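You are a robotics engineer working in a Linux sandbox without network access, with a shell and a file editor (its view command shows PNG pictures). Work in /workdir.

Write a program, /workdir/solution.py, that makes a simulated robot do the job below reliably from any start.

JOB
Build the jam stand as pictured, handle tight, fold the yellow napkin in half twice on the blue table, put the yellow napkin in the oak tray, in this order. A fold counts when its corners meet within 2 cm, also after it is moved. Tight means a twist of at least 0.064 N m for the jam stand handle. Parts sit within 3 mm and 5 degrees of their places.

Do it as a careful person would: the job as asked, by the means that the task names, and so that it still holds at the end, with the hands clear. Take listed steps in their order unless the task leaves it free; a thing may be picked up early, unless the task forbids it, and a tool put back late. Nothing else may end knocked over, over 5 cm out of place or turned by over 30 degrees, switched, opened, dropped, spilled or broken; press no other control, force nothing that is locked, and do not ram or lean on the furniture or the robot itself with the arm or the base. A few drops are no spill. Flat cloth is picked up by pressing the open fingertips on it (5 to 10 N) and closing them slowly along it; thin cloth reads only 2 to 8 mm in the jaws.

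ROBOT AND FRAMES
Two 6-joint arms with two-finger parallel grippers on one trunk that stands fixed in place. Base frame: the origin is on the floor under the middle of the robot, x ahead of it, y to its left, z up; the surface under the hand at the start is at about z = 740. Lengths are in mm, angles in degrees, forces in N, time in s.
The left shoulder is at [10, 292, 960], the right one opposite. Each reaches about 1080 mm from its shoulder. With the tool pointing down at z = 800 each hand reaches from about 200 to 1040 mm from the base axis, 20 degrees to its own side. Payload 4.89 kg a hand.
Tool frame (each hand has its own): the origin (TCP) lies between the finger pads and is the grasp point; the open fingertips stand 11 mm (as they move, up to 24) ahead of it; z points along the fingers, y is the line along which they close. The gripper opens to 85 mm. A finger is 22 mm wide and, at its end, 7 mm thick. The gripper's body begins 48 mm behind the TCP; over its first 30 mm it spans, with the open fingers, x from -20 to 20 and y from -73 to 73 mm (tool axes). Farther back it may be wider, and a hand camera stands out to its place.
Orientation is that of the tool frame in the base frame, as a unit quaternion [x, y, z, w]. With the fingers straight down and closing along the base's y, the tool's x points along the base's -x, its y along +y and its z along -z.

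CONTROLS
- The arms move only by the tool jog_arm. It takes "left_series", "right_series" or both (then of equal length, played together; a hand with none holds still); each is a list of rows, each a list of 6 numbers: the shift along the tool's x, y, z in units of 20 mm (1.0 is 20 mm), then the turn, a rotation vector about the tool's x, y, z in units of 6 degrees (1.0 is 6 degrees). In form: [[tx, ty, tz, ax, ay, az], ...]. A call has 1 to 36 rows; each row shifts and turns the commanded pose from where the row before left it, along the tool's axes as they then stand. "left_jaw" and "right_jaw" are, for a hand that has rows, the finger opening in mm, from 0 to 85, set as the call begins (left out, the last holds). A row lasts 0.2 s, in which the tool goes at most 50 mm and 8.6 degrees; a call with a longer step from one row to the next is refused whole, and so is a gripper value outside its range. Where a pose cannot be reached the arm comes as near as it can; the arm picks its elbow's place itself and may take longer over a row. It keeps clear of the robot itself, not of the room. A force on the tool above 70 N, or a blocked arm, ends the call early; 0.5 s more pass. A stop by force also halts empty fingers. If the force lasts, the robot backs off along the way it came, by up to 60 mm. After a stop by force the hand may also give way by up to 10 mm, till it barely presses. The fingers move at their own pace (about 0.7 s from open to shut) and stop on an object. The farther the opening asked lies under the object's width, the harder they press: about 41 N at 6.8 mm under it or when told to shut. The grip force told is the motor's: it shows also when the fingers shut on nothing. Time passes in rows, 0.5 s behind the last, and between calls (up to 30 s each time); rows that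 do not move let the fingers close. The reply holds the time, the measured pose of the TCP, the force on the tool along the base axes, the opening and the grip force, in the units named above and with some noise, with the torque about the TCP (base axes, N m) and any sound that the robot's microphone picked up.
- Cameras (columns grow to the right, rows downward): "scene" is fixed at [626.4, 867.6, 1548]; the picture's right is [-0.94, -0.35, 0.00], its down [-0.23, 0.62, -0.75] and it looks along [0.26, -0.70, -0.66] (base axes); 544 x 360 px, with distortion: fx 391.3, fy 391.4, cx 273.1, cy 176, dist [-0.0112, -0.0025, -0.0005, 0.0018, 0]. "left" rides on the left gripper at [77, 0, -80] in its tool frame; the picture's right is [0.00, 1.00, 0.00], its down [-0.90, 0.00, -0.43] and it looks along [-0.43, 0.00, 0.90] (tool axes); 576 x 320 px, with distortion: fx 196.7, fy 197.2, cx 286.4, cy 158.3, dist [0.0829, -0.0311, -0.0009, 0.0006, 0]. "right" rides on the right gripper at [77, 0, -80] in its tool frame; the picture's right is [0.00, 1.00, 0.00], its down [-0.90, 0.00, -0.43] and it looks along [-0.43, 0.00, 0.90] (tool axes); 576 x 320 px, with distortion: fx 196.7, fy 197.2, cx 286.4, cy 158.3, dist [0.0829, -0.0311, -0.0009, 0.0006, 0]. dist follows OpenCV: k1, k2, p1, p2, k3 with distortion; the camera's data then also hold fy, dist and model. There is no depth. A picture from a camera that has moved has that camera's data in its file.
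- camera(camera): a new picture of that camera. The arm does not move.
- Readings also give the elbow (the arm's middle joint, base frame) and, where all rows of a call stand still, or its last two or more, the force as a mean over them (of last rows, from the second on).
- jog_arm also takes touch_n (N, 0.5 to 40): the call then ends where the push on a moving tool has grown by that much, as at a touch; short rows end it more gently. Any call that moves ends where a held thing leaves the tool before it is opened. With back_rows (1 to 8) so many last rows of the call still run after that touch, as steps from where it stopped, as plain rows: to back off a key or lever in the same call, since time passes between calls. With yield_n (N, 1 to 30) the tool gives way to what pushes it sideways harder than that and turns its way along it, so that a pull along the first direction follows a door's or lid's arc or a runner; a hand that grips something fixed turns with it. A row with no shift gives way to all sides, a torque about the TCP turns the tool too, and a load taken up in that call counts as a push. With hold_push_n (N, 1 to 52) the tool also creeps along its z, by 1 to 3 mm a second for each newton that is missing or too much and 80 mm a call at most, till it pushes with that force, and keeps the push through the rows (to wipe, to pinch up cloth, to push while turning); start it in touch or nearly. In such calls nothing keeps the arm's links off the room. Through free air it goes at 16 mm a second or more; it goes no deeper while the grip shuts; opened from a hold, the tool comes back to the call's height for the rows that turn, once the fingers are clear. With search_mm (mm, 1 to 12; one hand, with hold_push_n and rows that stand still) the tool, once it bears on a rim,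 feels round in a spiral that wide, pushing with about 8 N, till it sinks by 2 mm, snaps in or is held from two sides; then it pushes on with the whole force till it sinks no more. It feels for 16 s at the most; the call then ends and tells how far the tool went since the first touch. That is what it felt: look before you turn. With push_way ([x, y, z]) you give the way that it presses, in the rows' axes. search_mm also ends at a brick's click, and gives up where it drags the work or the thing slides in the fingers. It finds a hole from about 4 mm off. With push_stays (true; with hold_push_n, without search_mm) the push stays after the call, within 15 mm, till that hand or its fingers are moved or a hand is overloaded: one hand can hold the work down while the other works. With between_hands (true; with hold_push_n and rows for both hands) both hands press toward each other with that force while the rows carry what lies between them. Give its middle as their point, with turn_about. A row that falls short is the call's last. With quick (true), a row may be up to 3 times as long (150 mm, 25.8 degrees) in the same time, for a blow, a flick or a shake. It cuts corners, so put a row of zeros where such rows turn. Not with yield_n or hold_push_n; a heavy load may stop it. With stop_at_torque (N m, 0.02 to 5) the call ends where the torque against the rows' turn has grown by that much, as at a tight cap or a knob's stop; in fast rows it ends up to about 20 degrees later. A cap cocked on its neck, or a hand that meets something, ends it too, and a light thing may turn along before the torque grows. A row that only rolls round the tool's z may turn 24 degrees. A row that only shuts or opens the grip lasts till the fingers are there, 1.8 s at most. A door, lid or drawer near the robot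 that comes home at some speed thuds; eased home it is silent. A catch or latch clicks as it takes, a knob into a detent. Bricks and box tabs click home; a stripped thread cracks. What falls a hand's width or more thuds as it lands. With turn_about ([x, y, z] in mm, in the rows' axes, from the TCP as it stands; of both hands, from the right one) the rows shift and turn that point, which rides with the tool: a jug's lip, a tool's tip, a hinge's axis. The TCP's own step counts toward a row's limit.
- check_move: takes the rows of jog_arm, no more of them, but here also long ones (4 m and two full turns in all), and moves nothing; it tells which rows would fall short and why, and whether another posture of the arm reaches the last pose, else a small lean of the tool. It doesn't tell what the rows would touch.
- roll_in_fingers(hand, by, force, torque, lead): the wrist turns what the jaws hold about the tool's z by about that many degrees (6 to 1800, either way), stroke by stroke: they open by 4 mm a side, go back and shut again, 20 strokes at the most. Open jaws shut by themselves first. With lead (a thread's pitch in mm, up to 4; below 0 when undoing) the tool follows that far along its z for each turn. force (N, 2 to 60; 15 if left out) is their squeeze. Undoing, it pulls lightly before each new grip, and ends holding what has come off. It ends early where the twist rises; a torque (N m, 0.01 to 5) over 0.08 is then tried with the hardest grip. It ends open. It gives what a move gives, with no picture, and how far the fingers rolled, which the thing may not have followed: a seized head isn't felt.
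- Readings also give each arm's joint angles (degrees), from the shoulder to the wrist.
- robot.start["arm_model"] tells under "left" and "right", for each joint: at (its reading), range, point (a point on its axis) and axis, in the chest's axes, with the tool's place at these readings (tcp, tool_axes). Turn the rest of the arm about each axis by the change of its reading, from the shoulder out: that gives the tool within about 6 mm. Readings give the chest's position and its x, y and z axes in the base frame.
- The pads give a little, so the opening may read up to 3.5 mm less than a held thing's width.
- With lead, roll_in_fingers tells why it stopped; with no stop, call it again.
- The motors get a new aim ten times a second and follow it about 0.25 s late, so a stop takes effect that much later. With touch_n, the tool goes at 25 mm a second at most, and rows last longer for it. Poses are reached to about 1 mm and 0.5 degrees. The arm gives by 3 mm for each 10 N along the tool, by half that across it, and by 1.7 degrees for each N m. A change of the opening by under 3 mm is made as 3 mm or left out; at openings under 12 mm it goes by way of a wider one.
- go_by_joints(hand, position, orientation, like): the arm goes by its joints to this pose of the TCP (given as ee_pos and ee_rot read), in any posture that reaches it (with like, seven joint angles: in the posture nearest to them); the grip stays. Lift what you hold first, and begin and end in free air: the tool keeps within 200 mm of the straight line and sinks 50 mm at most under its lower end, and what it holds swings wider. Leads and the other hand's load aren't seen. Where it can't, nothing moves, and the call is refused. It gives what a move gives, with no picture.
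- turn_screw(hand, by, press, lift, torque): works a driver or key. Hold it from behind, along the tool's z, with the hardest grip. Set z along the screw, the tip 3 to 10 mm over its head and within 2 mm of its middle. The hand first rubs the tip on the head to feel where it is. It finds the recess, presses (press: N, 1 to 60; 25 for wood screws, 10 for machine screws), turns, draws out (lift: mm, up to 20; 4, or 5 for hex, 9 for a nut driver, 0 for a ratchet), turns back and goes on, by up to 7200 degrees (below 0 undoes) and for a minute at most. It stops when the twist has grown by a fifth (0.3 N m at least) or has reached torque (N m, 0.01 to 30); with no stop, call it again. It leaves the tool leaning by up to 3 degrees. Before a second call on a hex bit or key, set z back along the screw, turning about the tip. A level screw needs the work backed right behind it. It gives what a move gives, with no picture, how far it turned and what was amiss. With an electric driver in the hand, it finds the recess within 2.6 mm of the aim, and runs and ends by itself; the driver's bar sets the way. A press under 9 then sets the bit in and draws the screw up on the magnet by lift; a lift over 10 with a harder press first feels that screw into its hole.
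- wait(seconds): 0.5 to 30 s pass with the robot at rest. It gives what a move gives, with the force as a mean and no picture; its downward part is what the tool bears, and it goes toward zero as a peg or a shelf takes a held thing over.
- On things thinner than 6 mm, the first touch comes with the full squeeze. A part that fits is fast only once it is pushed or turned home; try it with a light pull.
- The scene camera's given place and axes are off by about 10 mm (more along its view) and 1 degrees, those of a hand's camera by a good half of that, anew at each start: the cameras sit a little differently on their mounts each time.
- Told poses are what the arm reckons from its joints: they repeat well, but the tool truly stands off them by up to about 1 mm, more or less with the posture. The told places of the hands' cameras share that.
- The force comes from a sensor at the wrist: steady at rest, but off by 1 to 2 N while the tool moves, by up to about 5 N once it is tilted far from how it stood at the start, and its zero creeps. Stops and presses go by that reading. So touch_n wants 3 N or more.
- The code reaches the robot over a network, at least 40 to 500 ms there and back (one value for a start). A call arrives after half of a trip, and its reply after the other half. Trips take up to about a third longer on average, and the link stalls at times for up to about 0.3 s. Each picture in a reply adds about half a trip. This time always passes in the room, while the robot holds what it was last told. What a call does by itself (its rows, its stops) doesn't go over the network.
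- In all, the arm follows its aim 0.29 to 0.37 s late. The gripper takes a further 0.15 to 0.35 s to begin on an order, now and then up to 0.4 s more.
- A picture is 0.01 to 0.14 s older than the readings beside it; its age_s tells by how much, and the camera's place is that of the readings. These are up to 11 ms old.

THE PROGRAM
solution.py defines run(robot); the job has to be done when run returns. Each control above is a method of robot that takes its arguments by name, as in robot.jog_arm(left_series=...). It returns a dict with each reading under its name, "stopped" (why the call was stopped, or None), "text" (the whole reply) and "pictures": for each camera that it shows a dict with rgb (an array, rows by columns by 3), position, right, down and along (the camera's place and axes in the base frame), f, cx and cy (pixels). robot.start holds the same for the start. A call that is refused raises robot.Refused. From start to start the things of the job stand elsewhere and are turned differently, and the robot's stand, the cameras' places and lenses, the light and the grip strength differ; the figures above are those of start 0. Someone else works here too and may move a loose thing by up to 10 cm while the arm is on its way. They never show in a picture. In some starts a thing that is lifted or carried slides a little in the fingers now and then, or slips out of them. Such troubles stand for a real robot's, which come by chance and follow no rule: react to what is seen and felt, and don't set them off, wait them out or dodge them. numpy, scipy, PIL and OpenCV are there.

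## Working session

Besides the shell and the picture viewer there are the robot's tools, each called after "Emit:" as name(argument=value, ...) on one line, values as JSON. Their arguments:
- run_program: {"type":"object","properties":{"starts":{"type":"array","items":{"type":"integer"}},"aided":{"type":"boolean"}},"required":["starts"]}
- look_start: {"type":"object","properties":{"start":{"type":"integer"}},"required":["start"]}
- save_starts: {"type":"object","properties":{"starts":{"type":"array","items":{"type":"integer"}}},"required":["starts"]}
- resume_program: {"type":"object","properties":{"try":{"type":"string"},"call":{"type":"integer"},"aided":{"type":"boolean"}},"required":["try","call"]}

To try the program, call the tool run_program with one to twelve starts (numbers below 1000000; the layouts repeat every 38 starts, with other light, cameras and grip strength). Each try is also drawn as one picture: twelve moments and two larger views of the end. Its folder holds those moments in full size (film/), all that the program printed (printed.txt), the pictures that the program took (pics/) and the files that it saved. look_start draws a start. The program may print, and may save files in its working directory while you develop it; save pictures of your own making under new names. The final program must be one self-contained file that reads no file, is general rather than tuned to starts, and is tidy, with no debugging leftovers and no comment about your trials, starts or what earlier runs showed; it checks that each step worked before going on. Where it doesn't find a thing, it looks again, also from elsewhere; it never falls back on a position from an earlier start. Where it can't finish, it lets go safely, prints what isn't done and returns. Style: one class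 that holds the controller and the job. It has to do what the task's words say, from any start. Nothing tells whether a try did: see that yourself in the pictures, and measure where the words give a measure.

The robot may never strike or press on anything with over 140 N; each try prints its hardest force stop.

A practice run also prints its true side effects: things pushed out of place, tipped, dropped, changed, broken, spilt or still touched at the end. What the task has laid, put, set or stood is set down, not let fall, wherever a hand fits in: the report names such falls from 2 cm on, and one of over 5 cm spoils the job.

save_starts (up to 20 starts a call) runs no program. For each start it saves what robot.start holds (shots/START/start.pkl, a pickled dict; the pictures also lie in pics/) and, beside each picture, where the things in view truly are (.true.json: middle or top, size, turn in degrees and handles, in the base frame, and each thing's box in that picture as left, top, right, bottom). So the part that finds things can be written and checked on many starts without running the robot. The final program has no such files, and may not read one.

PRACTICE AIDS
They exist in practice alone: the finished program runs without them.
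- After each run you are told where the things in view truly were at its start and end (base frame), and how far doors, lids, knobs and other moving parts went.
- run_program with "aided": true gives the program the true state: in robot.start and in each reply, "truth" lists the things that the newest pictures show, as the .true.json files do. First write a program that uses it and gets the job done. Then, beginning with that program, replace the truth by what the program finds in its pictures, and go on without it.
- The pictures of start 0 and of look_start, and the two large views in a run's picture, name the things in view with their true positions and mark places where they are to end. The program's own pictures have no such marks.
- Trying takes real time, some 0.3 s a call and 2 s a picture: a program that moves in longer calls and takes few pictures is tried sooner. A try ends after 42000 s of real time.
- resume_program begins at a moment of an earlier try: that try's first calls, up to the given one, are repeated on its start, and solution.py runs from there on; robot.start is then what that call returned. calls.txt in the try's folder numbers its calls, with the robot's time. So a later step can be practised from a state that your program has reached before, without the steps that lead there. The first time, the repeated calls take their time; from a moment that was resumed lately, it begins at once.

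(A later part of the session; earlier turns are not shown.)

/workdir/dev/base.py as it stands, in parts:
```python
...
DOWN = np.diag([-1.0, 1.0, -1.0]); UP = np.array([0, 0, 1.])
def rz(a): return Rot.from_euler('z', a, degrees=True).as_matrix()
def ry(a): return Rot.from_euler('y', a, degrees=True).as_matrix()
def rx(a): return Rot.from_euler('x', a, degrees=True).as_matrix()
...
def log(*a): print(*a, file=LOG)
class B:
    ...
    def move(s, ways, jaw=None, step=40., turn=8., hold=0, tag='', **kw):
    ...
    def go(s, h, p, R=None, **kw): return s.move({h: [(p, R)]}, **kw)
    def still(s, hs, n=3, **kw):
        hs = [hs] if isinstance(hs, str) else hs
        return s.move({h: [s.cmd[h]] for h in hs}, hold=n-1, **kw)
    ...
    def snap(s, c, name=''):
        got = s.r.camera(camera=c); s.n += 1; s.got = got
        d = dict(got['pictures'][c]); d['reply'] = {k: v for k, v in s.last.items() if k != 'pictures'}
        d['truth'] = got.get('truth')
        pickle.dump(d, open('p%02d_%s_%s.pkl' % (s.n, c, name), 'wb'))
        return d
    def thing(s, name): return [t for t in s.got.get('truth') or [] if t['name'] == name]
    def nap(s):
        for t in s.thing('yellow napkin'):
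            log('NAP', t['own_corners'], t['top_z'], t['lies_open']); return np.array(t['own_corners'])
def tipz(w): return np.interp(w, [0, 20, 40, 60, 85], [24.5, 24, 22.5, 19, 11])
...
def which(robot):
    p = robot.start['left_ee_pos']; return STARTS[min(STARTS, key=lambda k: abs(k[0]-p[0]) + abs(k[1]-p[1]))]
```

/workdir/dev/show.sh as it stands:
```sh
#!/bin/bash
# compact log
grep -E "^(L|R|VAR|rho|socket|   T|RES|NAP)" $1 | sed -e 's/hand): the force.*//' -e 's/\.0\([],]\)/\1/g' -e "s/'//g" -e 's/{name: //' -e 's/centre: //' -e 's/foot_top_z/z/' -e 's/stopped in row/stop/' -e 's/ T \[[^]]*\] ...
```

View /workdir/view/a.png

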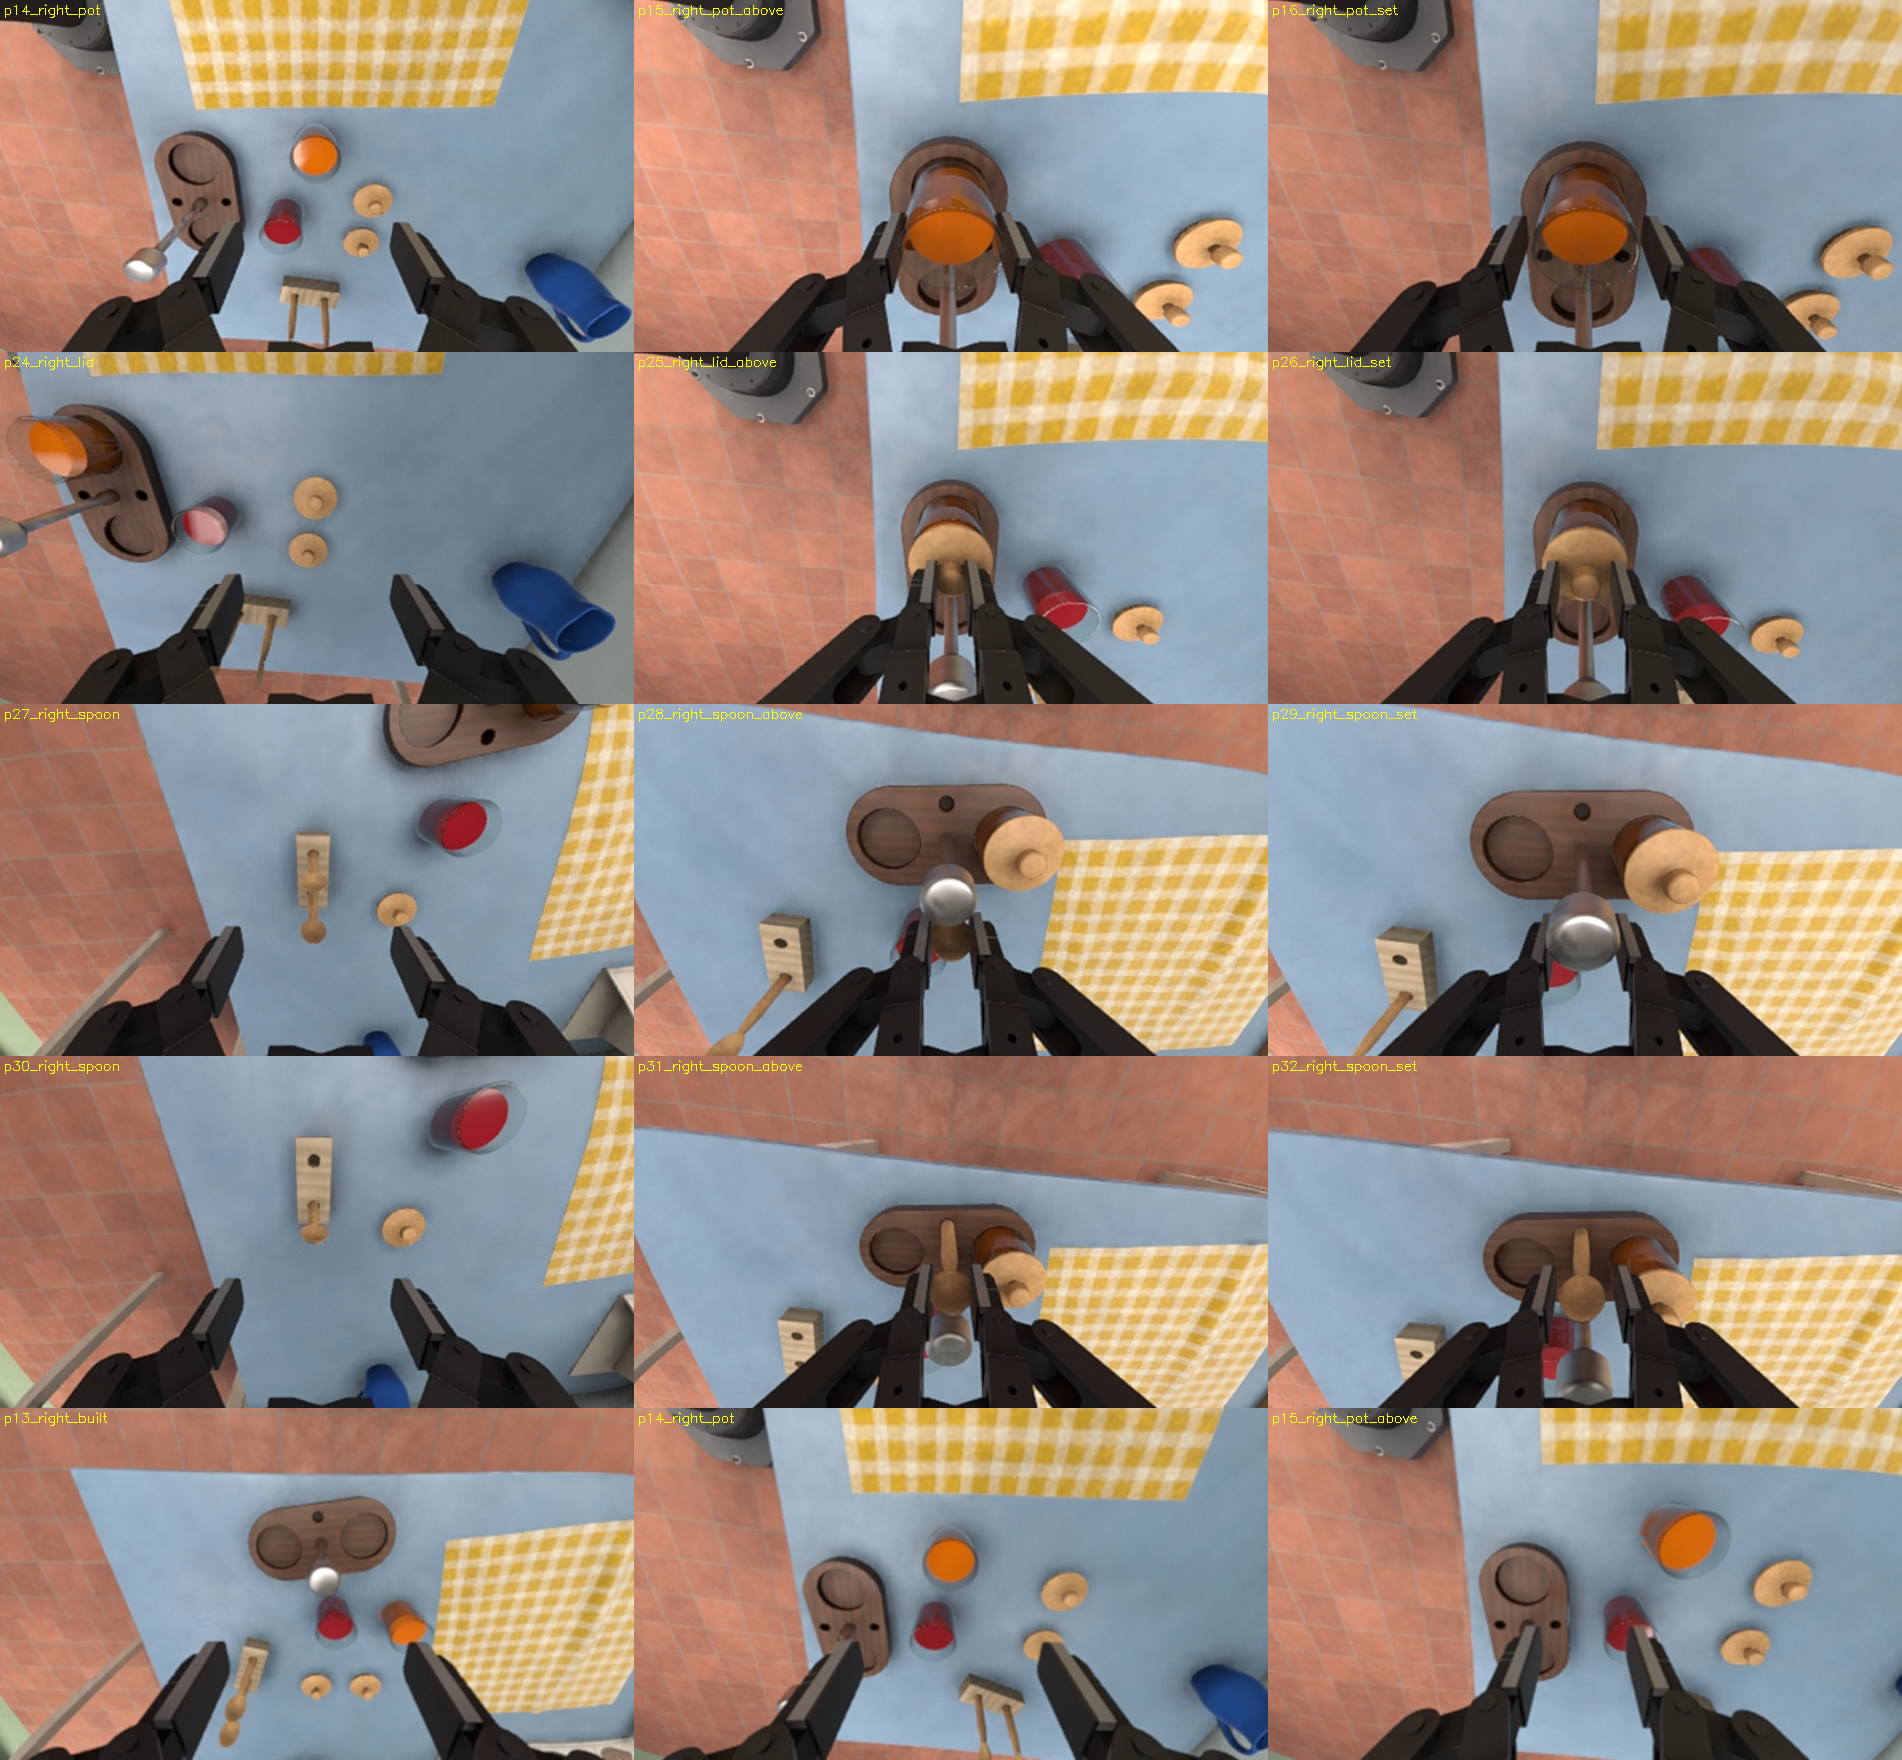

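```bash
cd /workdir; grep -i -B3 -A2 "slid\|slip\|left the tool" runs/009_start14/log.txt runs/009_start24/log.txt | cut -c1-330; cat runs/009_start14/calls.txt | sed -n 34,42p | cut -c1-300
```

```text
runs/009_start14/log.txt-R  err [-0.4  0.8 -0.5] 0.4 t 165.9 [792.6, -216.2, 929.5] F [-0.2, -1.0, -0.1] T [0.12, -0.02, 0.02] w 84.6 0.0  
runs/009_start14/log.txt-R  err [-0.6  0.8  0.1] 0.5 t 168.5 [792.4, -216.2, 797.1] F [0.1, -0.5, -0.5] T [0.05, -0.02, 0.03] w 72.2 0.0  
runs/009_start14/log.txt-R grip err [-0.5  0.7 -0.3] 0.5 t 170.4 [792.5, -216.3, 796.7] F [-0.14, -0.54, -0.35] T [0.09, -0.08, 0.02] w 56.2 44.1  
runs/009_start14/log.txt:R  err [59.7 33.4 78.7] 0.5 t 172.5 [729.3, -252.1, 899.7] F [-0.5, -0.9, -0.1] T [0.11, -0.08, 0.0] w 44.9 0.1 stopped in row 7 (right hand): the held thing left the tool; the comma 
runs/009_start14/log.txt-   T {'name': 'marmalade pot', 'centre': [811.0, -213.0, 770.0], 'yaw': -101.0, 'tilt': 0, 'foot_top_z': [740.0, 800.0]}
runs/009_start14/log.txt-   T {'name': 'jam pot lid', 'centre': [948.0, -251.0, 754.0], 'yaw': -58.0, 'tilt': 0, 'foot_top_z': [740.0, 769.0]}
--
runs/009_start24/log.txt-R  err [ 0.1 -0.6 -2.9] 0.3 t 293.1 [852.1, -469.6, 927.1] F [-1.2, 0.3, -0.6] T [-0.05, -0.16, 0.01] w 85.3 0.1  
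runs/009_start24/log.txt-R  err [-0.1 -0.4 -3. ] 0.4 t 295.0 [851.9, -469.4, 849.0] F [-0.2, 0.2, -0.1] T [-0.04, -0.03, 0.01] w 40.0 0.0  
runs/009_start24/log.txt-R grip err [-0.1  0.   0.2] 0.3 t 297.0 [851.8, -469.4, 849.2] F [-0.22, 0.22, 0.18] T [-0.06, -0.03, 0.02] w 23.5 31.8  
runs/009_start24/log.txt:R  err [-0.4 -0.2  0.9] 0.4 t 301.3 [645.2, -266.1, 870.9] F [0.06, 0.28, -0.71] T [0.02, -0.01, 0.03] w 12.7 0.1 stopped in row 19 (right hand): the held thing left the tool; the comm 
runs/009_start24/log.txt-   T {'name': 'jam spoon', 'centre': [739.0, -219.0, 746.0], 'yaw': 166.0, 'tilt': 90, 'foot_top_z': [740.0, 752.0]}
runs/009_start24/log.txt-   T {'name': 'jam spoon', 'centre': [775.0, -280.0, 747.0], 'yaw': 109.0, 'tilt': 90, 'foot_top_z': [738.0, 755.0]}
34 155.2 s jog_arm
35 159.9 s jog_arm
36 162.1 s jog_arm
37 162.5 s camera
38 165.9 s jog_arm
39 166.3 s camera
40 168.5 s jog_arm
41 170.4 s jog_arm
42 172.5 s jog_arm
```

```bash
cd /workdir
cat > dev/nap7.py <<'EOF'
HS = ['left', 'right']; SG = {'left': 1, 'right': -1}
def tcp(pt, R, w): return pt - R @ np.array([-11*np.clip(R[2, 0]*6, -1, 1), 0, tipz(w)]), R
def spread(c): return max(np.linalg.norm(a-b) for a in c for b in c)
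def pinch(b, P, R, W, F, top=70):
    hs = list(P)
    b.move({h: [tcp(P[h] + top*UP, R[h], W), tcp(P[h] + 4*UP, R[h], W)] for h in hs}, jaw=W, step=30)
    b.still(hs, 4, hold_push_n=F, tag='press')
    b.still(hs, 4, jaw=0, hold_push_n=F, tag='pinch')
def res(b, name, yaw=0):
    b.snap('left', name); c = b.nap(); d = (c - c[2]) @ rz(yaw)
    log('RES %-6s %3.0f  A%s B%s D%s top %d' % (name, spread(c), d[0, :2].round().astype(int), d[1, :2].round().astype(int), d[3, :2].round().astype(int), b.thing('yellow napkin')[0]['top_z'])); return c
def napkin(b, W2=30, F2=12, prof='A', he=15, t2=0, pull=0, step=20, hover=12, W3=28, lift=55, t3=35, bias=0, frac=.5, s3=20):
    A, Bc, C, D = b.nap().astype(float)
    ex = (D-A+C-Bc); ex /= np.linalg.norm(ex); ey = np.cross(UP, ex); yaw = np.degrees(np.arctan2(ex[1], ex[0]))
    mid = (A+Bc+C+D)/4; half = np.linalg.norm(A+D-Bc-C)/4 - 16; L = np.linalg.norm(D+C-A-Bc)/4
    R0 = {h: rz(-SG[h]*90) @ DOWN for h in HS}
    b.move({h: [(np.array([780, 25 + SG[h]*220, 950]), R0[h])] for h in HS})
    pinch(b, {h: mid + SG[h]*half*ey for h in HS}, {h: rz(yaw) @ R0[h] for h in HS}, 30, 8)
    def at(h, c, z, a, t): return tcp(np.r_[c[:2], 741 + z] + SG[h]*half*rz(a)[:, 1], rz(a) @ ry(-t) @ R0[h], 0)
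    def path(pts, **kw): b.move({h: [at(h, *x) for x in pts] for h in HS}, **kw)
    path([(mid, 20, yaw, 0), (mid, L + 5, yaw, 0), ([900, 25], L + 5, 0, 0)], step=20, hold=2)
    path([([830, 25], L - 35, 0, 9), ([730, 25], 50, 0, 36), ([675, 25], 12, 0, 45)], step=20)
    b.still(HS, 3, jaw=25)
    b.move({h: [(b.cmd[h][0] - 25*b.cmd[h][1][:, 2] + 10*UP, None), (b.cmd[h][0] + 100*UP, None)] for h in HS}, step=30)
    b.move({'left': [([780, 90, 870], rz(-170) @ DOWN)], 'right': [([640, -100, 870], ry(-25) @ DOWN)]})
    A, Bc, C, D = res(b, 'fold1').astype(float)
    far = (A+Bc+C+D)/4; far[2] = 742; ey = (A+D-Bc-C)*[1, 1, 0]; L2 = np.linalg.norm(ey)/4; ey /= 4*L2; ex = np.cross(ey, UP); yaw = np.degrees(np.arctan2(ex[1], ex[0]))
    wid = far[0] - 665; far -= bias*ey
    off = {'left': -16, 'right': -wid + 20}; R0 = {'left': rz(180) @ DOWN, 'right': ry(-25) @ DOWN}; hs = HS
    pinch(b, {h: far + off[h]*ex for h in hs}, {h: rz(yaw) @ R0[h] for h in hs}, W2, F2)
    off['right'] -= pull
    def at(h, y, z, t): return tcp(np.r_[far[:2], 742 + z] + off[h]*ex + y*ey, rz(yaw) @ rx(-t) @ R0[h], 0)
    def path(pts, **kw): b.move({h: [at(h, *x) for x in pts] for h in hs}, **kw)
    E = 135
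    way = {'A': [(-240, 197), (-215, 163), (-120, 153), (-10, he + 15), (0, he)],
           'B': [(-210, 197), (-170, 150), (-30, he + 25), (0, he)],
           'C': [(-240, 197), (-225, 160), (-95, 50), (-40, he), (0, he)],
           'D': [(-240, 197), (-215, 163), (-90, 140), (0, he + 20), (0, he)]}[prof]
    path([(0, 20, 0), (0, 197, 0), (E + way[0][0], 197, 0)], step=20, hold=5); res(b, 'hang')
    path([(E + s, z, t2*np.clip((165 - z)/130, 0, 1)) for s, z in way[1:]], step=step); res(b, 'laid2')
    crest = far - wid*frac*ex + E*ey; R = rz(yaw) @ DOWN
    b.still(hs, 3, jaw=25)
    b.move({h: [(b.cmd[h][0] - 25*b.cmd[h][1][:, 2] + 10*UP, None), (b.cmd[h][0] + 90*UP, None)] for h in hs}, step=30)
    b.move({'right': [([600, -200, 950], DOWN)], 'left': [(crest + [0, 0, 110], rz(-100) @ DOWN)]}); res(b, 'side')
    b.go('left', crest + [0, 0, 80], DOWN, jaw=W3); res(b, 'fold2')
    tray = [t for t in b.r.start['truth'] if t['name'] == 'napkin tray'][0]
    tc = np.array(tray['top']); ta = (tray['yaw'] + 45) % 90 - 45; Rt = rz(ta) @ DOWN; d = rz(ta)[:, 1]
    if t2: R = rz(yaw) @ rx(-t2) @ DOWN; b.move({'left': [(tcp(crest + hover*UP, R, W3)[0] - 40*R[:, 2], R)]})
    b.move({'left': [tcp(crest + hover*UP, R, W3)]}, step=20); b.still('left', 4, jaw=0, tag='pinch'); res(b, 'shut3')
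    t = max(t2, 0)
    b.move({'left': [tcp(crest + (hover + 8)*UP + 5*ey, R, 0), tcp(crest + (lift + 5)*UP + 45*ey, R, 0), tcp(tc - 100*d + lift*UP, rz(ta) @ rx(-t) @ DOWN, 0),
                     tcp(tc + 30*d + (lift - 5)*UP, rz(ta) @ rx(-max(t, t3*.7)) @ DOWN, 0), tcp(tc + 78*d + 14*UP, rz(ta) @ rx(-t3) @ DOWN, 0)]}, step=s3)
    res(b, 'laid3', ta)
    b.still('left', 3, jaw=25)
    b.move({'left': [(b.cmd['left'][0] - 25*b.cmd['left'][1][:, 2] + 10*UP, None), (b.cmd['left'][0] + 80*UP, None), (tc + [-40, 0, 130], DOWN)]}, step=30)
    b.still('left', 3, jaw=85); res(b, 'tray', ta)
EOF
cat > dev/e7.py <<'EOF'
def run(robot):
    b = B(robot)
    v = {0: dict(), 1: dict(prof='B'), 3: dict(prof='C', he=25, hover=18), 4: dict(prof='D', he=25, hover=14, frac=.35), 6: dict(t2=45, he=15, hover=16, t3=45), 7: dict(pull=5, W2=40, F2=15, he=8, hover=14, W3=24),
         8: dict(step=40, he=20, hover=16, lift=90), 9: dict(step=8, he=15, hover=12, s3=10), 11: dict(t2=60, he=22, hover=18, t3=50, prof='D'), 12: dict(W2=20, F2=15, he=20, hover=16, lift=130, t3=0),
         13: dict(W2=50, F2=20, pull=3, he=15, hover=20, frac=.3), 16: dict(bias=6, t2=25, he=20, hover=16)}[which(robot)]
    log('VAR', v); napkin(b, **v)
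EOF
cat dev/base.py dev/nap7.py dev/e7.py > solution.py; python3 -m py_compile solution.py
```

```text
(no output)
```

Emit:
run_program(starts=[0,1,3,4,6,7,8,9,11,12,13,16], aided=true)

```text
start 0: the program ran to its end; ended at 75 s after 32 calls; force stops 0; side effects: none; picture: runs/010_start0/film.png
truly, at the start (base frame, mm): jam stand base middle [686.0, -294.0, 755.0], turned -94.0 degrees; marmalade pot middle [827.0, -198.0, 770.0], turned -97.0 degrees; jam pot lid middle [920.0, -272.0, 754.0], turned -82.0 degrees; raspberry jam pot middle [796.0, -308.0, 770.0], turned -99.0 degrees; jam pot lid middle [918.0, -349.0, 754.0], turned -91.0 degrees; jam spoon middle [822.0, -463.0, 804.0], turned -94.0 degrees; jam spoon middle [874.0, -467.0, 804.0], turned -94.0 degrees; jam stand handle middle [1033.0, -222.0, 751.0], turned -166.0 degrees; yellow napkin middle [835.0, 25.0, 741.0], its own corners [[637.0, 177.0, 741.0], [679.0, -172.0, 741.0], [1034.0, -129.0, 741.0], [991.0, 221.0, 741.0]], 99% lying open; blue table top [960.0, 20.0, 740.0], turned -90.0 degrees; napkin tray top [903.0, 428.0, 745.0], turned -87.0 degrees; spoon block middle [848.0, -465.0, 751.0], turned -94.0 degrees
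truly, at the end (base frame, mm): jam stand base middle [686.0, -294.0, 755.0], turned -94.0 degrees; marmalade pot middle [827.0, -198.0, 770.0], turned -97.0 degrees; jam pot lid middle [920.0, -272.0, 754.0], turned -82.0 degrees; raspberry jam pot middle [796.0, -308.0, 770.0], turned -99.0 degrees; jam pot lid middle [918.0, -349.0, 754.0], turned -91.0 degrees; jam spoon middle [822.0, -463.0, 804.0], turned -94.0 degrees; jam spoon middle [874.0, -467.0, 804.0], turned -94.0 degrees; jam stand handle middle [1033.0, -222.0, 751.0], turned -166.0 degrees; yellow napkin middle [908.0, 426.0, 748.0], its own corners [[992.0, 336.0, 747.0], [991.0, 337.0, 748.0], [1009.0, 372.0, 746.0], [992.0, 336.0, 746.0]], 28% lying open; blue table top [960.0, 20.0, 740.0], turned -90.0 degrees; napkin tray top [903.0, 428.0, 745.0], turned -87.0 degrees; oak tray middle [903.0, 428.0, 757.0], turned -87.0 degrees; leaflet middle [1162.0, 207.0, 873.0], turned -92.0 degrees; toast rack middle [1210.0, 520.0, 800.0], turned -78.0 degrees; spoon block middle [848.0, -465.0, 751.0], turned -94.0 degrees

start 1: the program ran to its end; ended at 79 s after 32 calls; force stops 0; side effects: none; picture: runs/010_start1/film.png
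truly, at the start (base frame, mm): jam stand base middle [704.0, -285.0, 755.0], turned -93.0 degrees; marmalade pot middle [822.0, -205.0, 770.0], turned -96.0 degrees; jam pot lid middle [928.0, -221.0, 754.0], turned -99.0 degrees; raspberry jam pot middle [800.0, -281.0, 770.0], turned -88.0 degrees; jam pot lid middle [888.0, -361.0, 754.0], turned -81.0 degrees; jam spoon middle [851.0, -464.0, 804.0], turned -98.0 degrees; jam spoon middle [903.0, -471.0, 804.0], turned -98.0 degrees; jam stand handle middle [1040.0, -272.0, 751.0], turned -144.0 degrees; yellow napkin middle [835.0, 25.0, 741.0], its own corners [[637.0, 177.0, 741.0], [679.0, -172.0, 741.0], [1034.0, -129.0, 741.0], [991.0, 221.0, 741.0]], 99% lying open; blue table top [960.0, 20.0, 740.0], turned -90.0 degrees; napkin tray top [812.0, 425.0, 745.0], turned -91.0 degrees
truly, at the end (base frame, mm): jam stand base middle [704.0, -285.0, 755.0], turned -93.0 degrees; marmalade pot middle [822.0, -205.0, 770.0], turned -96.0 degrees; jam pot lid middle [928.0, -221.0, 754.0], turned -99.0 degrees; raspberry jam pot middle [800.0, -281.0, 770.0], turned -88.0 degrees; jam pot lid middle [888.0, -361.0, 754.0], turned -81.0 degrees; jam spoon middle [851.0, -464.0, 804.0], turned -98.0 degrees; jam spoon middle [903.0, -471.0, 804.0], turned -98.0 degrees; jam stand handle middle [1040.0, -272.0, 751.0], turned -144.0 degrees; yellow napkin middle [809.0, 422.0, 747.0], its own corners [[876.0, 319.0, 746.0], [880.0, 319.0, 746.0], [884.0, 327.0, 749.0], [881.0, 332.0, 746.0]], 26% lying open; blue table top [960.0, 20.0, 740.0], turned -90.0 degrees; napkin tray top [812.0, 425.0, 745.0], turned -91.0 degrees; oak tray middle [812.0, 425.0, 757.0], turned -91.0 degrees; spoon block middle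 [877.0, -468.0, 751.0], turned -98.0 degrees

start 3: the program ran to its end; ended at 72 s after 32 calls; force stops 0; side effects: none; picture: runs/010_start3/film.png
truly, at the start (base frame, mm): jam stand base middle [684.0, -273.0, 755.0], turned -89.0 degrees; marmalade pot middle [793.0, -251.0, 770.0], turned -86.0 degrees; jam pot lid middle [913.0, -189.0, 754.0], turned -73.0 degrees; raspberry jam pot middle [804.0, -328.0, 770.0], turned -84.0 degrees; jam pot lid middle [835.0, -411.0, 754.0], turned -102.0 degrees; jam spoon middle [703.0, -433.0, 804.0], turned -91.0 degrees; jam spoon middle [755.0, -433.0, 804.0], turned -91.0 degrees; jam stand handle middle [1019.0, -276.0, 751.0], turned 164.0 degrees; yellow napkin middle [835.0, 25.0, 741.0], its own corners [[637.0, 177.0, 741.0], [679.0, -172.0, 741.0], [1034.0, -129.0, 741.0], [991.0, 221.0, 741.0]], 99% lying open; blue table top [960.0, 20.0, 740.0], turned -90.0 degrees; napkin tray top [939.0, 374.0, 745.0], turned -91.0 degrees; spoon block middle [729.0, -433.0, 751.0], turned -91.0 degrees; oak tray middle [939.0, 374.0, 757.0], turned -91.0 degrees
truly, at the end (base frame, mm): jam stand base middle [684.0, -273.0, 755.0], turned -89.0 degrees; marmalade pot middle [793.0, -251.0, 770.0], turned -86.0 degrees; jam pot lid middle [913.0, -189.0, 754.0], turned -73.0 degrees; raspberry jam pot middle [804.0, -328.0, 770.0], turned -84.0 degrees; jam pot lid middle [835.0, -411.0, 754.0], turned -102.0 degrees; jam spoon middle [703.0, -433.0, 804.0], turned -91.0 degrees; jam spoon middle [755.0, -433.0, 804.0], turned -91.0 degrees; jam stand handle middle [1019.0, -276.0, 751.0], turned 164.0 degrees; yellow napkin middle [714.0, 78.0, 752.0], its own corners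 [[699.0, 73.0, 741.0], [763.0, 67.0, 741.0], [852.0, 7.0, 741.0], [842.0, 69.0, 741.0]], 31% lying open; blue table top [960.0, 20.0, 740.0], turned -90.0 degrees; napkin tray top [939.0, 374.0, 745.0], turned -91.0 degrees; oak tray middle [939.0, 374.0, 757.0], turned -91.0 degrees; spoon block middle [729.0, -433.0, 751.0], turned -91.0 degrees; toast rack middle [1210.0, 520.0, 800.0], turned -78.0 degrees; leaflet middle [1202.0, 169.0, 873.0], turned -91.0 degrees

start 4: the program ran to its end; ended at 79 s after 32 calls; force stops 0; side effects: none; picture: runs/010_start4/film.png
truly, at the start (base frame, mm): jam stand base middle [682.0, -297.0, 755.0], turned -92.0 degrees; marmalade pot middle [806.0, -239.0, 770.0], turned -96.0 degrees; jam pot lid middle [882.0, -289.0, 754.0], turned -87.0 degrees; raspberry jam pot middle [808.0, -329.0, 770.0], turned -89.0 degrees; jam pot lid middle [963.0, -352.0, 754.0], turned -106.0 degrees; jam spoon middle [852.0, -455.0, 804.0], turned -90.0 degrees; jam spoon middle [904.0, -455.0, 804.0], turned -90.0 degrees; jam stand handle middle [955.0, -234.0, 751.0], turned -169.0 degrees; yellow napkin middle [835.0, 25.0, 741.0], its own corners [[637.0, 177.0, 741.0], [679.0, -172.0, 741.0], [1034.0, -129.0, 741.0], [991.0, 221.0, 741.0]], 99% lying open; blue table top [960.0, 20.0, 740.0], turned -90.0 degrees; napkin tray top [763.0, 411.0, 745.0], turned -86.0 degrees; spoon block middle [878.0, -455.0, 751.0], turned -90.0 degrees; oak tray middle [763.0, 411.0, 757.0], turned -86.0 degrees
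truly, at the end (base frame, mm): jam stand base middle [682.0, -297.0, 755.0], turned -92.0 degrees; marmalade pot middle [806.0, -239.0, 770.0], turned -96.0 degrees; jam pot lid middle [882.0, -289.0, 754.0], turned -87.0 degrees; raspberry jam pot middle [808.0, -329.0, 770.0], turned -89.0 degrees; jam pot lid middle [963.0, -352.0, 754.0], turned -106.0 degrees; jam spoon middle [852.0, -455.0, 804.0], turned -90.0 degrees; jam spoon middle [904.0, -455.0, 804.0], turned -90.0 degrees; jam stand handle middle [955.0, -234.0, 751.0], turned -169.0 degrees; yellow napkin middle [750.0, 389.0, 751.0], its own corners [[832.0, 293.0, 768.0], [826.0, 295.0, 765.0], [846.0, 373.0, 746.0], [841.0, 311.0, 746.0]], 28% lying open; blue table top [960.0, 20.0, 740.0], turned -90.0 degrees; napkin tray top [763.0, 411.0, 745.0], turned -86.0 degrees; oak tray middle [763.0, 411.0, 757.0], turned -86.0 degrees; spoon block middle [878.0, -455.0, 751.0], turned -90.0 degrees

start 6: the program ran to its end; ended at 81 s after 33 calls; force stops 0; side effects: none; picture: runs/010_start6/film.png
truly, at the start (base frame, mm): jam stand base middle [672.0, -300.0, 755.0], turned -87.0 degrees; marmalade pot middle [865.0, -198.0, 770.0], turned -96.0 degrees; jam pot lid middle [889.0, -283.0, 754.0], turned -86.0 degrees; raspberry jam pot middle [804.0, -333.0, 770.0], turned -88.0 degrees; jam pot lid middle [920.0, -392.0, 754.0], turned -95.0 degrees; jam spoon middle [791.0, -435.0, 804.0], turned -95.0 degrees; jam spoon middle [843.0, -440.0, 804.0], turned -95.0 degrees; jam stand handle middle [978.0, -275.0, 751.0], turned -163.0 degrees; yellow napkin middle [835.0, 25.0, 741.0], its own corners [[637.0, 177.0, 741.0], [679.0, -172.0, 741.0], [1034.0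, -129.0, 741.0], [991.0, 221.0, 741.0]], 99% lying open; blue table top [960.0, 20.0, 740.0], turned -90.0 degrees; napkin tray top [904.0, 417.0, 745.0], turned -74.0 degrees; spoon block middle [817.0, -438.0, 751.0], turned -95.0 degrees
truly, at the end (base frame, mm): jam stand base middle [672.0, -300.0, 755.0], turned -87.0 degrees; marmalade pot middle [865.0, -198.0, 770.0], turned -96.0 degrees; jam pot lid middle [889.0, -283.0, 754.0], turned -86.0 degrees; raspberry jam pot middle [804.0, -333.0, 770.0], turned -88.0 degrees; jam pot lid middle [920.0, -392.0, 754.0], turned -95.0 degrees; jam spoon middle [791.0, -435.0, 804.0], turned -95.0 degrees; jam spoon middle [843.0, -440.0, 804.0], turned -95.0 degrees; jam stand handle middle [978.0, -275.0, 751.0], turned -163.0 degrees; yellow napkin middle [894.0, 429.0, 751.0], its own corners [[968.0, 345.0, 746.0], [979.0, 339.0, 746.0], [983.0, 343.0, 746.0], [979.0, 368.0, 746.0]], 25% lying open; blue table top [960.0, 20.0, 740.0], turned -90.0 degrees; napkin tray top [899.0, 439.0, 745.0], turned -74.0 degrees; oak tray middle [899.0, 439.0, 757.0], turned -74.0 degrees; toast rack middle [1210.0, 520.0, 800.0], turned -78.0 degrees; spoon block middle [817.0, -438.0, 751.0], turned -95.0 degrees

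start 7: the program ran to its end; ended at 74 s after 32 calls; force stops 0; side effects: none; picture: runs/010_start7/film.png
truly, at the start (base frame, mm): jam stand base middle [695.0, -276.0, 755.0], turned -92.0 degrees; marmalade pot middle [866.0, -183.0, 770.0], turned -91.0 degrees; jam pot lid middle [887.0, -259.0, 754.0], turned -92.0 degrees; raspberry jam pot middle [802.0, -283.0, 770.0], turned -86.0 degrees; jam pot lid middle [903.0, -359.0, 754.0], turned -64.0 degrees; jam spoon middle [720.0, -414.0, 804.0], turned -99.0 degrees; jam spoon middle [771.0, -422.0, 804.0], turned -99.0 degrees; jam stand handle middle [1006.0, -234.0, 751.0], turned 177.0 degrees; yellow napkin middle [835.0, 25.0, 741.0], its own corners [[637.0, 177.0, 741.0], [679.0, -172.0, 741.0], [1034.0, -129.0, 741.0], [991.0, 221.0, 741.0]], 99% lying open; blue table top [960.0, 20.0, 740.0], turned -90.0 degrees; napkin tray top [881.0, 395.0, 745.0], turned -89.0 degrees; spoon block middle [745.0, -418.0, 751.0], turned -99.0 degrees
truly, at the end (base frame, mm): jam stand base middle [695.0, -276.0, 755.0], turned -92.0 degrees; marmalade pot middle [866.0, -183.0, 770.0], turned -91.0 degrees; jam pot lid middle [887.0, -259.0, 754.0], turned -92.0 degrees; raspberry jam pot middle [802.0, -283.0, 770.0], turned -86.0 degrees; jam pot lid middle [903.0, -359.0, 754.0], turned -64.0 degrees; jam spoon middle [720.0, -414.0, 804.0], turned -99.0 degrees; jam spoon middle [771.0, -422.0, 804.0], turned -99.0 degrees; jam stand handle middle [1006.0, -234.0, 751.0], turned 177.0 degrees; yellow napkin middle [879.0, 375.0, 749.0], its own corners [[930.0, 273.0, 774.0], [936.0, 273.0, 778.0], [989.0, 319.0, 746.0], [957.0, 301.0, 746.0]], 30% lying open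; blue table top [960.0, 20.0, 740.0], turned -90.0 degrees; napkin tray top [881.0, 395.0, 745.0], turned -89.0 degrees; oak tray middle [881.0, 395.0, 757.0], turned -89.0 degrees; spoon block middle [745.0, -418.0, 751.0], turned -99.0 degrees; leaflet middle [1193.0, 205.0, 873.0], turned -93.0 degrees; toast rack middle [1210.0, 520.0, 800.0], turned -78.0 degrees

start 8: the program ran to its end; ended at 77 s after 32 calls; force stops 0; side effects: none; picture: runs/010_start8/film.png
truly, at the start (base frame, mm): jam stand base middle [673.0, -339.0, 755.0], turned -94.0 degrees; marmalade pot middle [803.0, -200.0, 770.0], turned -80.0 degrees; jam pot lid middle [854.0, -296.0, 754.0], turned -84.0 degrees; raspberry jam pot middle [774.0, -337.0, 770.0], turned -84.0 degrees; jam pot lid middle [942.0, -409.0, 754.0], turned -97.0 degrees; jam spoon middle [779.0, -446.0, 804.0], turned -89.0 degrees; jam spoon middle [831.0, -445.0, 804.0], turned -89.0 degrees; jam stand handle middle [963.0, -209.0, 751.0], turned 178.0 degrees; yellow napkin middle [835.0, 25.0, 741.0], its own corners [[637.0, 177.0, 741.0], [679.0, -172.0, 741.0], [1034.0, -129.0, 741.0], [991.0, 221.0, 741.0]], 99% lying open; blue table top [960.0, 20.0, 740.0], turned -90.0 degrees; napkin tray top [955.0, 385.0, 745.0], turned -91.0 degrees; spoon block middle [805.0, -446.0, 751.0], turned -89.0 degrees
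truly, at the end (base frame, mm): jam stand base middle [673.0, -339.0, 755.0], turned -94.0 degrees; marmalade pot middle [803.0, -200.0, 770.0], turned -80.0 degrees; jam pot lid middle [854.0, -296.0, 754.0], turned -84.0 degrees; raspberry jam pot middle [774.0, -337.0, 770.0], turned -84.0 degrees; jam pot lid middle [942.0, -409.0, 754.0], turned -97.0 degrees; jam spoon middle [779.0, -446.0, 804.0], turned -89.0 degrees; jam spoon middle [831.0, -445.0, 804.0], turned -89.0 degrees; jam stand handle middle [963.0, -209.0, 751.0], turned 178.0 degrees; yellow napkin middle [758.0, 91.0, 744.0], its own corners [[844.0, 2.0, 741.0], [844.0, 0.0, 742.0], [845.0, 4.0, 742.0], [853.0, 41.0, 741.0]], 26% lying open; blue table top [960.0, 20.0, 740.0], turned -90.0 degrees; napkin tray top [954.0, 387.0, 745.0], turned -91.0 degrees; oak tray middle [954.0, 387.0, 757.0], turned -91.0 degrees; toast rack middle [1210.0, 520.0, 800.0], turned -78.0 degrees; spoon block middle [805.0, -446.0, 751.0], turned -89.0 degrees; leaflet middle [1204.0, 140.0, 873.0], turned -90.0 degrees

start 9: the program ran to its end; ended at 92 s after 34 calls; force stops 0; side effects: none; picture: runs/010_start9/film.png
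truly, at the start (base frame, mm): jam stand base middle [688.0, -317.0, 755.0], turned -90.0 degrees; marmalade pot middle [800.0, -236.0, 770.0], turned -76.0 degrees; jam pot lid middle [909.0, -254.0, 754.0], turned -107.0 degrees; raspberry jam pot middle [785.0, -315.0, 770.0], turned -88.0 degrees; jam pot lid middle [960.0, -398.0, 754.0], turned -76.0 degrees; jam spoon middle [840.0, -456.0, 804.0], turned -66.0 degrees; jam spoon middle [887.0, -434.0, 804.0], turned -66.0 degrees; jam stand handle middle [999.0, -230.0, 751.0], turned 164.0 degrees; yellow napkin middle [835.0, 25.0, 741.0], its own corners [[637.0, 177.0, 741.0], [679.0, -172.0, 741.0], [1034.0, -129.0, 741.0], [991.0, 221.0, 741.0]], 99% lying open; blue table top [960.0, 20.0, 740.0], turned -90.0 degrees; napkin tray top [879.0, 431.0, 745.0], turned -68.0 degrees; oak tray middle [879.0, 431.0, 757.0], turned -68.0 degrees
truly, at the end (base frame, mm): jam stand base middle [688.0, -317.0, 755.0], turned -90.0 degrees; marmalade pot middle [800.0, -236.0, 770.0], turned -76.0 degrees; jam pot lid middle [909.0, -254.0, 754.0], turned -107.0 degrees; raspberry jam pot middle [785.0, -315.0, 770.0], turned -88.0 degrees; jam pot lid middle [960.0, -398.0, 754.0], turned -76.0 degrees; jam spoon middle [840.0, -456.0, 804.0], turned -66.0 degrees; jam spoon middle [887.0, -434.0, 804.0], turned -66.0 degrees; jam stand handle middle [999.0, -230.0, 751.0], turned 164.0 degrees; yellow napkin middle [876.0, 427.0, 747.0], its own corners [[984.0, 349.0, 746.0], [977.0, 377.0, 749.0], [982.0, 390.0, 748.0], [983.0, 359.0, 746.0]], 28% lying open; blue table top [960.0, 20.0, 740.0], turned -90.0 degrees; napkin tray top [879.0, 431.0, 745.0], turned -68.0 degrees; oak tray middle [879.0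, 431.0, 757.0], turned -68.0 degrees; toast rack middle [1210.0, 520.0, 800.0], turned -78.0 degrees; spoon block middle [863.0, -445.0, 751.0], turned -66.0 degrees

start 11: the program ran to its end; ended at 76 s after 33 calls; force stops 1, the hardest at 76 N; side effects: none; picture: runs/010_start11/film.png
truly, at the start (base frame, mm): jam stand base middle [690.0, -272.0, 755.0], turned -93.0 degrees; marmalade pot middle [802.0, -249.0, 770.0], turned -91.0 degrees; jam pot lid middle [879.0, -261.0, 754.0], turned -98.0 degrees; raspberry jam pot middle [794.0, -324.0, 770.0], turned -94.0 degrees; jam pot lid middle [919.0, -349.0, 754.0], turned -99.0 degrees; jam spoon middle [717.0, -423.0, 804.0], turned -80.0 degrees; jam spoon middle [768.0, -414.0, 804.0], turned -80.0 degrees; jam stand handle middle [952.0, -220.0, 751.0], turned -175.0 degrees; yellow napkin middle [835.0, 25.0, 741.0], its own corners [[637.0, 177.0, 741.0], [679.0, -172.0, 741.0], [1034.0, -129.0, 741.0], [991.0, 221.0, 741.0]], 99% lying open; blue table top [960.0, 20.0, 740.0], turned -90.0 degrees; napkin tray top [847.0, 379.0, 745.0], turned -83.0 degrees; spoon block middle [743.0, -419.0, 751.0], turned -80.0 degrees; oak tray middle [847.0, 379.0, 757.0], turned -83.0 degrees
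truly, at the end (base frame, mm): jam stand base middle [690.0, -272.0, 755.0], turned -93.0 degrees; marmalade pot middle [802.0, -249.0, 770.0], turned -91.0 degrees; jam pot lid middle [879.0, -261.0, 754.0], turned -98.0 degrees; raspberry jam pot middle [794.0, -324.0, 770.0], turned -94.0 degrees; jam pot lid middle [919.0, -349.0, 754.0], turned -99.0 degrees; jam spoon middle [717.0, -423.0, 804.0], turned -80.0 degrees; jam spoon middle [768.0, -414.0, 804.0], turned -80.0 degrees; jam stand handle middle [952.0, -220.0, 751.0], turned -175.0 degrees; yellow napkin middle [758.0, 95.0, 746.0], its own corners [[841.0, 6.0, 741.0], [848.0, 5.0, 742.0], [846.0, 8.0, 743.0], [849.0, 40.0, 741.0]], 26% lying open; blue table top [960.0, 20.0, 740.0], turned -90.0 degrees; napkin tray top [844.0, 391.0, 745.0], turned -83.0 degrees; oak tray middle [844.0, 391.0, 757.0], turned -83.0 degrees; spoon block middle [743.0, -419.0, 751.0], turned -80.0 degrees; toast rack middle [1210.0, 520.0, 800.0], turned -78.0 degrees

start 12: the program ran to its end; ended at 85 s after 32 calls; force stops 0; side effects: none; picture: runs/010_start12/film.png
truly, at the start (base frame, mm): jam stand base middle [687.0, -274.0, 755.0], turned -83.0 degrees; marmalade pot middle [873.0, -192.0, 770.0], turned -100.0 degrees; jam pot lid middle [903.0, -271.0, 754.0], turned -91.0 degrees; raspberry jam pot middle [807.0, -308.0, 770.0], turned -94.0 degrees; jam pot lid middle [969.0, -360.0, 754.0], turned -81.0 degrees; jam spoon middle [740.0, -436.0, 804.0], turned -104.0 degrees; jam spoon middle [790.0, -449.0, 804.0], turned -104.0 degrees; jam stand handle middle [1005.0, -213.0, 751.0], turned -174.0 degrees; yellow napkin middle [835.0, 25.0, 741.0], its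 own corners [[637.0, 177.0, 741.0], [679.0, -172.0, 741.0], [1034.0, -129.0, 741.0], [991.0, 221.0, 741.0]], 99% lying open; blue table top [960.0, 20.0, 740.0], turned -90.0 degrees; napkin tray top [804.0, 416.0, 745.0], turned -78.0 degrees; spoon block middle [765.0, -443.0, 751.0], turned -104.0 degrees
truly, at the end (base frame, mm): jam stand base middle [687.0, -274.0, 755.0], turned -83.0 degrees; marmalade pot middle [873.0, -192.0, 770.0], turned -100.0 degrees; jam pot lid middle [903.0, -271.0, 754.0], turned -91.0 degrees; raspberry jam pot middle [807.0, -308.0, 770.0], turned -94.0 degrees; jam pot lid middle [969.0, -360.0, 754.0], turned -81.0 degrees; jam spoon middle [740.0, -436.0, 804.0], turned -104.0 degrees; jam spoon middle [790.0, -449.0, 804.0], turned -104.0 degrees; jam stand handle middle [1005.0, -213.0, 751.0], turned -174.0 degrees; yellow napkin middle [755.0, 24.0, 741.0], its own corners [[836.0, 201.0, 741.0], [842.0, -149.0, 741.0], [841.0, -151.0, 741.0], [838.0, 198.0, 742.0]], 49% lying open; blue table top [960.0, 20.0, 740.0], turned -90.0 degrees; napkin tray top [804.0, 416.0, 745.0], turned -78.0 degrees; oak tray middle [804.0, 416.0, 757.0], turned -78.0 degrees; spoon block middle [765.0, -443.0, 751.0], turned -104.0 degrees

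start 13: the program ran to its end; ended at 74 s after 32 calls; force stops 0; side effects: none; picture: runs/010_start13/film.png
truly, at the start (base frame, mm): jam stand base middle [686.0, -325.0, 755.0], turned -95.0 degrees; marmalade pot middle [821.0, -199.0, 770.0], turned -99.0 degrees; jam pot lid middle [911.0, -228.0, 754.0], turned -121.0 degrees; raspberry jam pot middle [796.0, -297.0, 770.0], turned -98.0 degrees; jam pot lid middle [928.0, -340.0, 754.0], turned -80.0 degrees; jam spoon middle [806.0, -471.0, 804.0], turned -80.0 degrees; jam spoon middle [857.0, -462.0, 804.0], turned -80.0 degrees; jam stand handle middle [1024.0, -253.0, 751.0], turned 174.0 degrees; yellow napkin middle [835.0, 25.0, 741.0], its own corners [[637.0, 177.0, 741.0], [679.0, -172.0, 741.0], [1034.0, -129.0, 741.0], [991.0, 221.0, 741.0]], 99% lying open; blue table top [960.0, 20.0, 740.0], turned -90.0 degrees; napkin tray top [826.0, 414.0, 745.0], turned -84.0 degrees; spoon block middle [832.0, -467.0, 751.0], turned -80.0 degrees
truly, at the end (base frame, mm): jam stand base middle [686.0, -325.0, 755.0], turned -95.0 degrees; marmalade pot middle [821.0, -199.0, 770.0], turned -99.0 degrees; jam pot lid middle [911.0, -228.0, 754.0], turned -121.0 degrees; raspberry jam pot middle [796.0, -297.0, 770.0], turned -98.0 degrees; jam pot lid middle [928.0, -340.0, 754.0], turned -80.0 degrees; jam spoon middle [806.0, -471.0, 804.0], turned -80.0 degrees; jam spoon middle [857.0, -462.0, 804.0], turned -80.0 degrees; jam stand handle middle [1024.0, -253.0, 751.0], turned 174.0 degrees; yellow napkin middle [741.0, 111.0, 744.0], its own corners [[805.0, 11.0, 741.0], [810.0, 6.0, 742.0], [811.0, 7.0, 742.0], [804.0, 20.0, 741.0]], 25% lying open; blue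 table top [960.0, 20.0, 740.0], turned -90.0 degrees; napkin tray top [826.0, 414.0, 745.0], turned -84.0 degrees; oak tray middle [826.0, 414.0, 757.0], turned -84.0 degrees; spoon block middle [832.0, -467.0, 751.0], turned -80.0 degrees; toast rack middle [1210.0, 520.0, 800.0], turned -78.0 degrees

start 16: the program ran to its end; ended at 71 s after 33 calls; force stops 0; side effects: none; picture: runs/010_start16/film.png
truly, at the start (base frame, mm): jam stand base middle [683.0, -274.0, 755.0], turned -93.0 degrees; marmalade pot middle [786.0, -234.0, 770.0], turned -109.0 degrees; jam pot lid middle [916.0, -218.0, 754.0], turned -70.0 degrees; raspberry jam pot middle [796.0, -322.0, 770.0], turned -83.0 degrees; jam pot lid middle [918.0, -398.0, 754.0], turned -77.0 degrees; jam spoon middle [718.0, -450.0, 804.0], turned -75.0 degrees; jam spoon middle [769.0, -437.0, 804.0], turned -75.0 degrees; jam stand handle middle [1022.0, -272.0, 751.0], turned -165.0 degrees; yellow napkin middle [835.0, 25.0, 741.0], its own corners [[637.0, 177.0, 741.0], [679.0, -172.0, 741.0], [1034.0, -129.0, 741.0], [991.0, 221.0, 741.0]], 99% lying open; blue table top [960.0, 20.0, 740.0], turned -90.0 degrees; napkin tray top [818.0, 412.0, 745.0], turned -97.0 degrees; spoon block middle [743.0, -443.0, 751.0], turned -75.0 degrees; oak tray middle [818.0, 412.0, 757.0], turned -97.0 degrees
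truly, at the end (base frame, mm): jam stand base middle [683.0, -274.0, 755.0], turned -93.0 degrees; marmalade pot middle [786.0, -234.0, 770.0], turned -109.0 degrees; jam pot lid middle [916.0, -218.0, 754.0], turned -70.0 degrees; raspberry jam pot middle [796.0, -322.0, 770.0], turned -83.0 degrees; jam pot lid middle [918.0, -398.0, 754.0], turned -77.0 degrees; jam spoon middle [718.0, -450.0, 804.0], turned -75.0 degrees; jam spoon middle [769.0, -437.0, 804.0], turned -75.0 degrees; jam stand handle middle [1022.0, -272.0, 751.0], turned -165.0 degrees; yellow napkin middle [680.0, 51.0, 751.0], its own corners [[650.0, 48.0, 741.0], [686.0, -67.0, 741.0], [703.0, -61.0, 741.0], [658.0, 54.0, 740.0]], 23% lying open; blue table top [960.0, 20.0, 740.0], turned -90.0 degrees; napkin tray top [818.0, 412.0, 745.0], turned -97.0 degrees; oak tray middle [818.0, 412.0, 757.0], turned -97.0 degrees; spoon block middle [743.0, -443.0, 751.0], turned -75.0 degrees; leaflet middle [1163.0, 189.0, 873.0], turned -99.0 degrees
```

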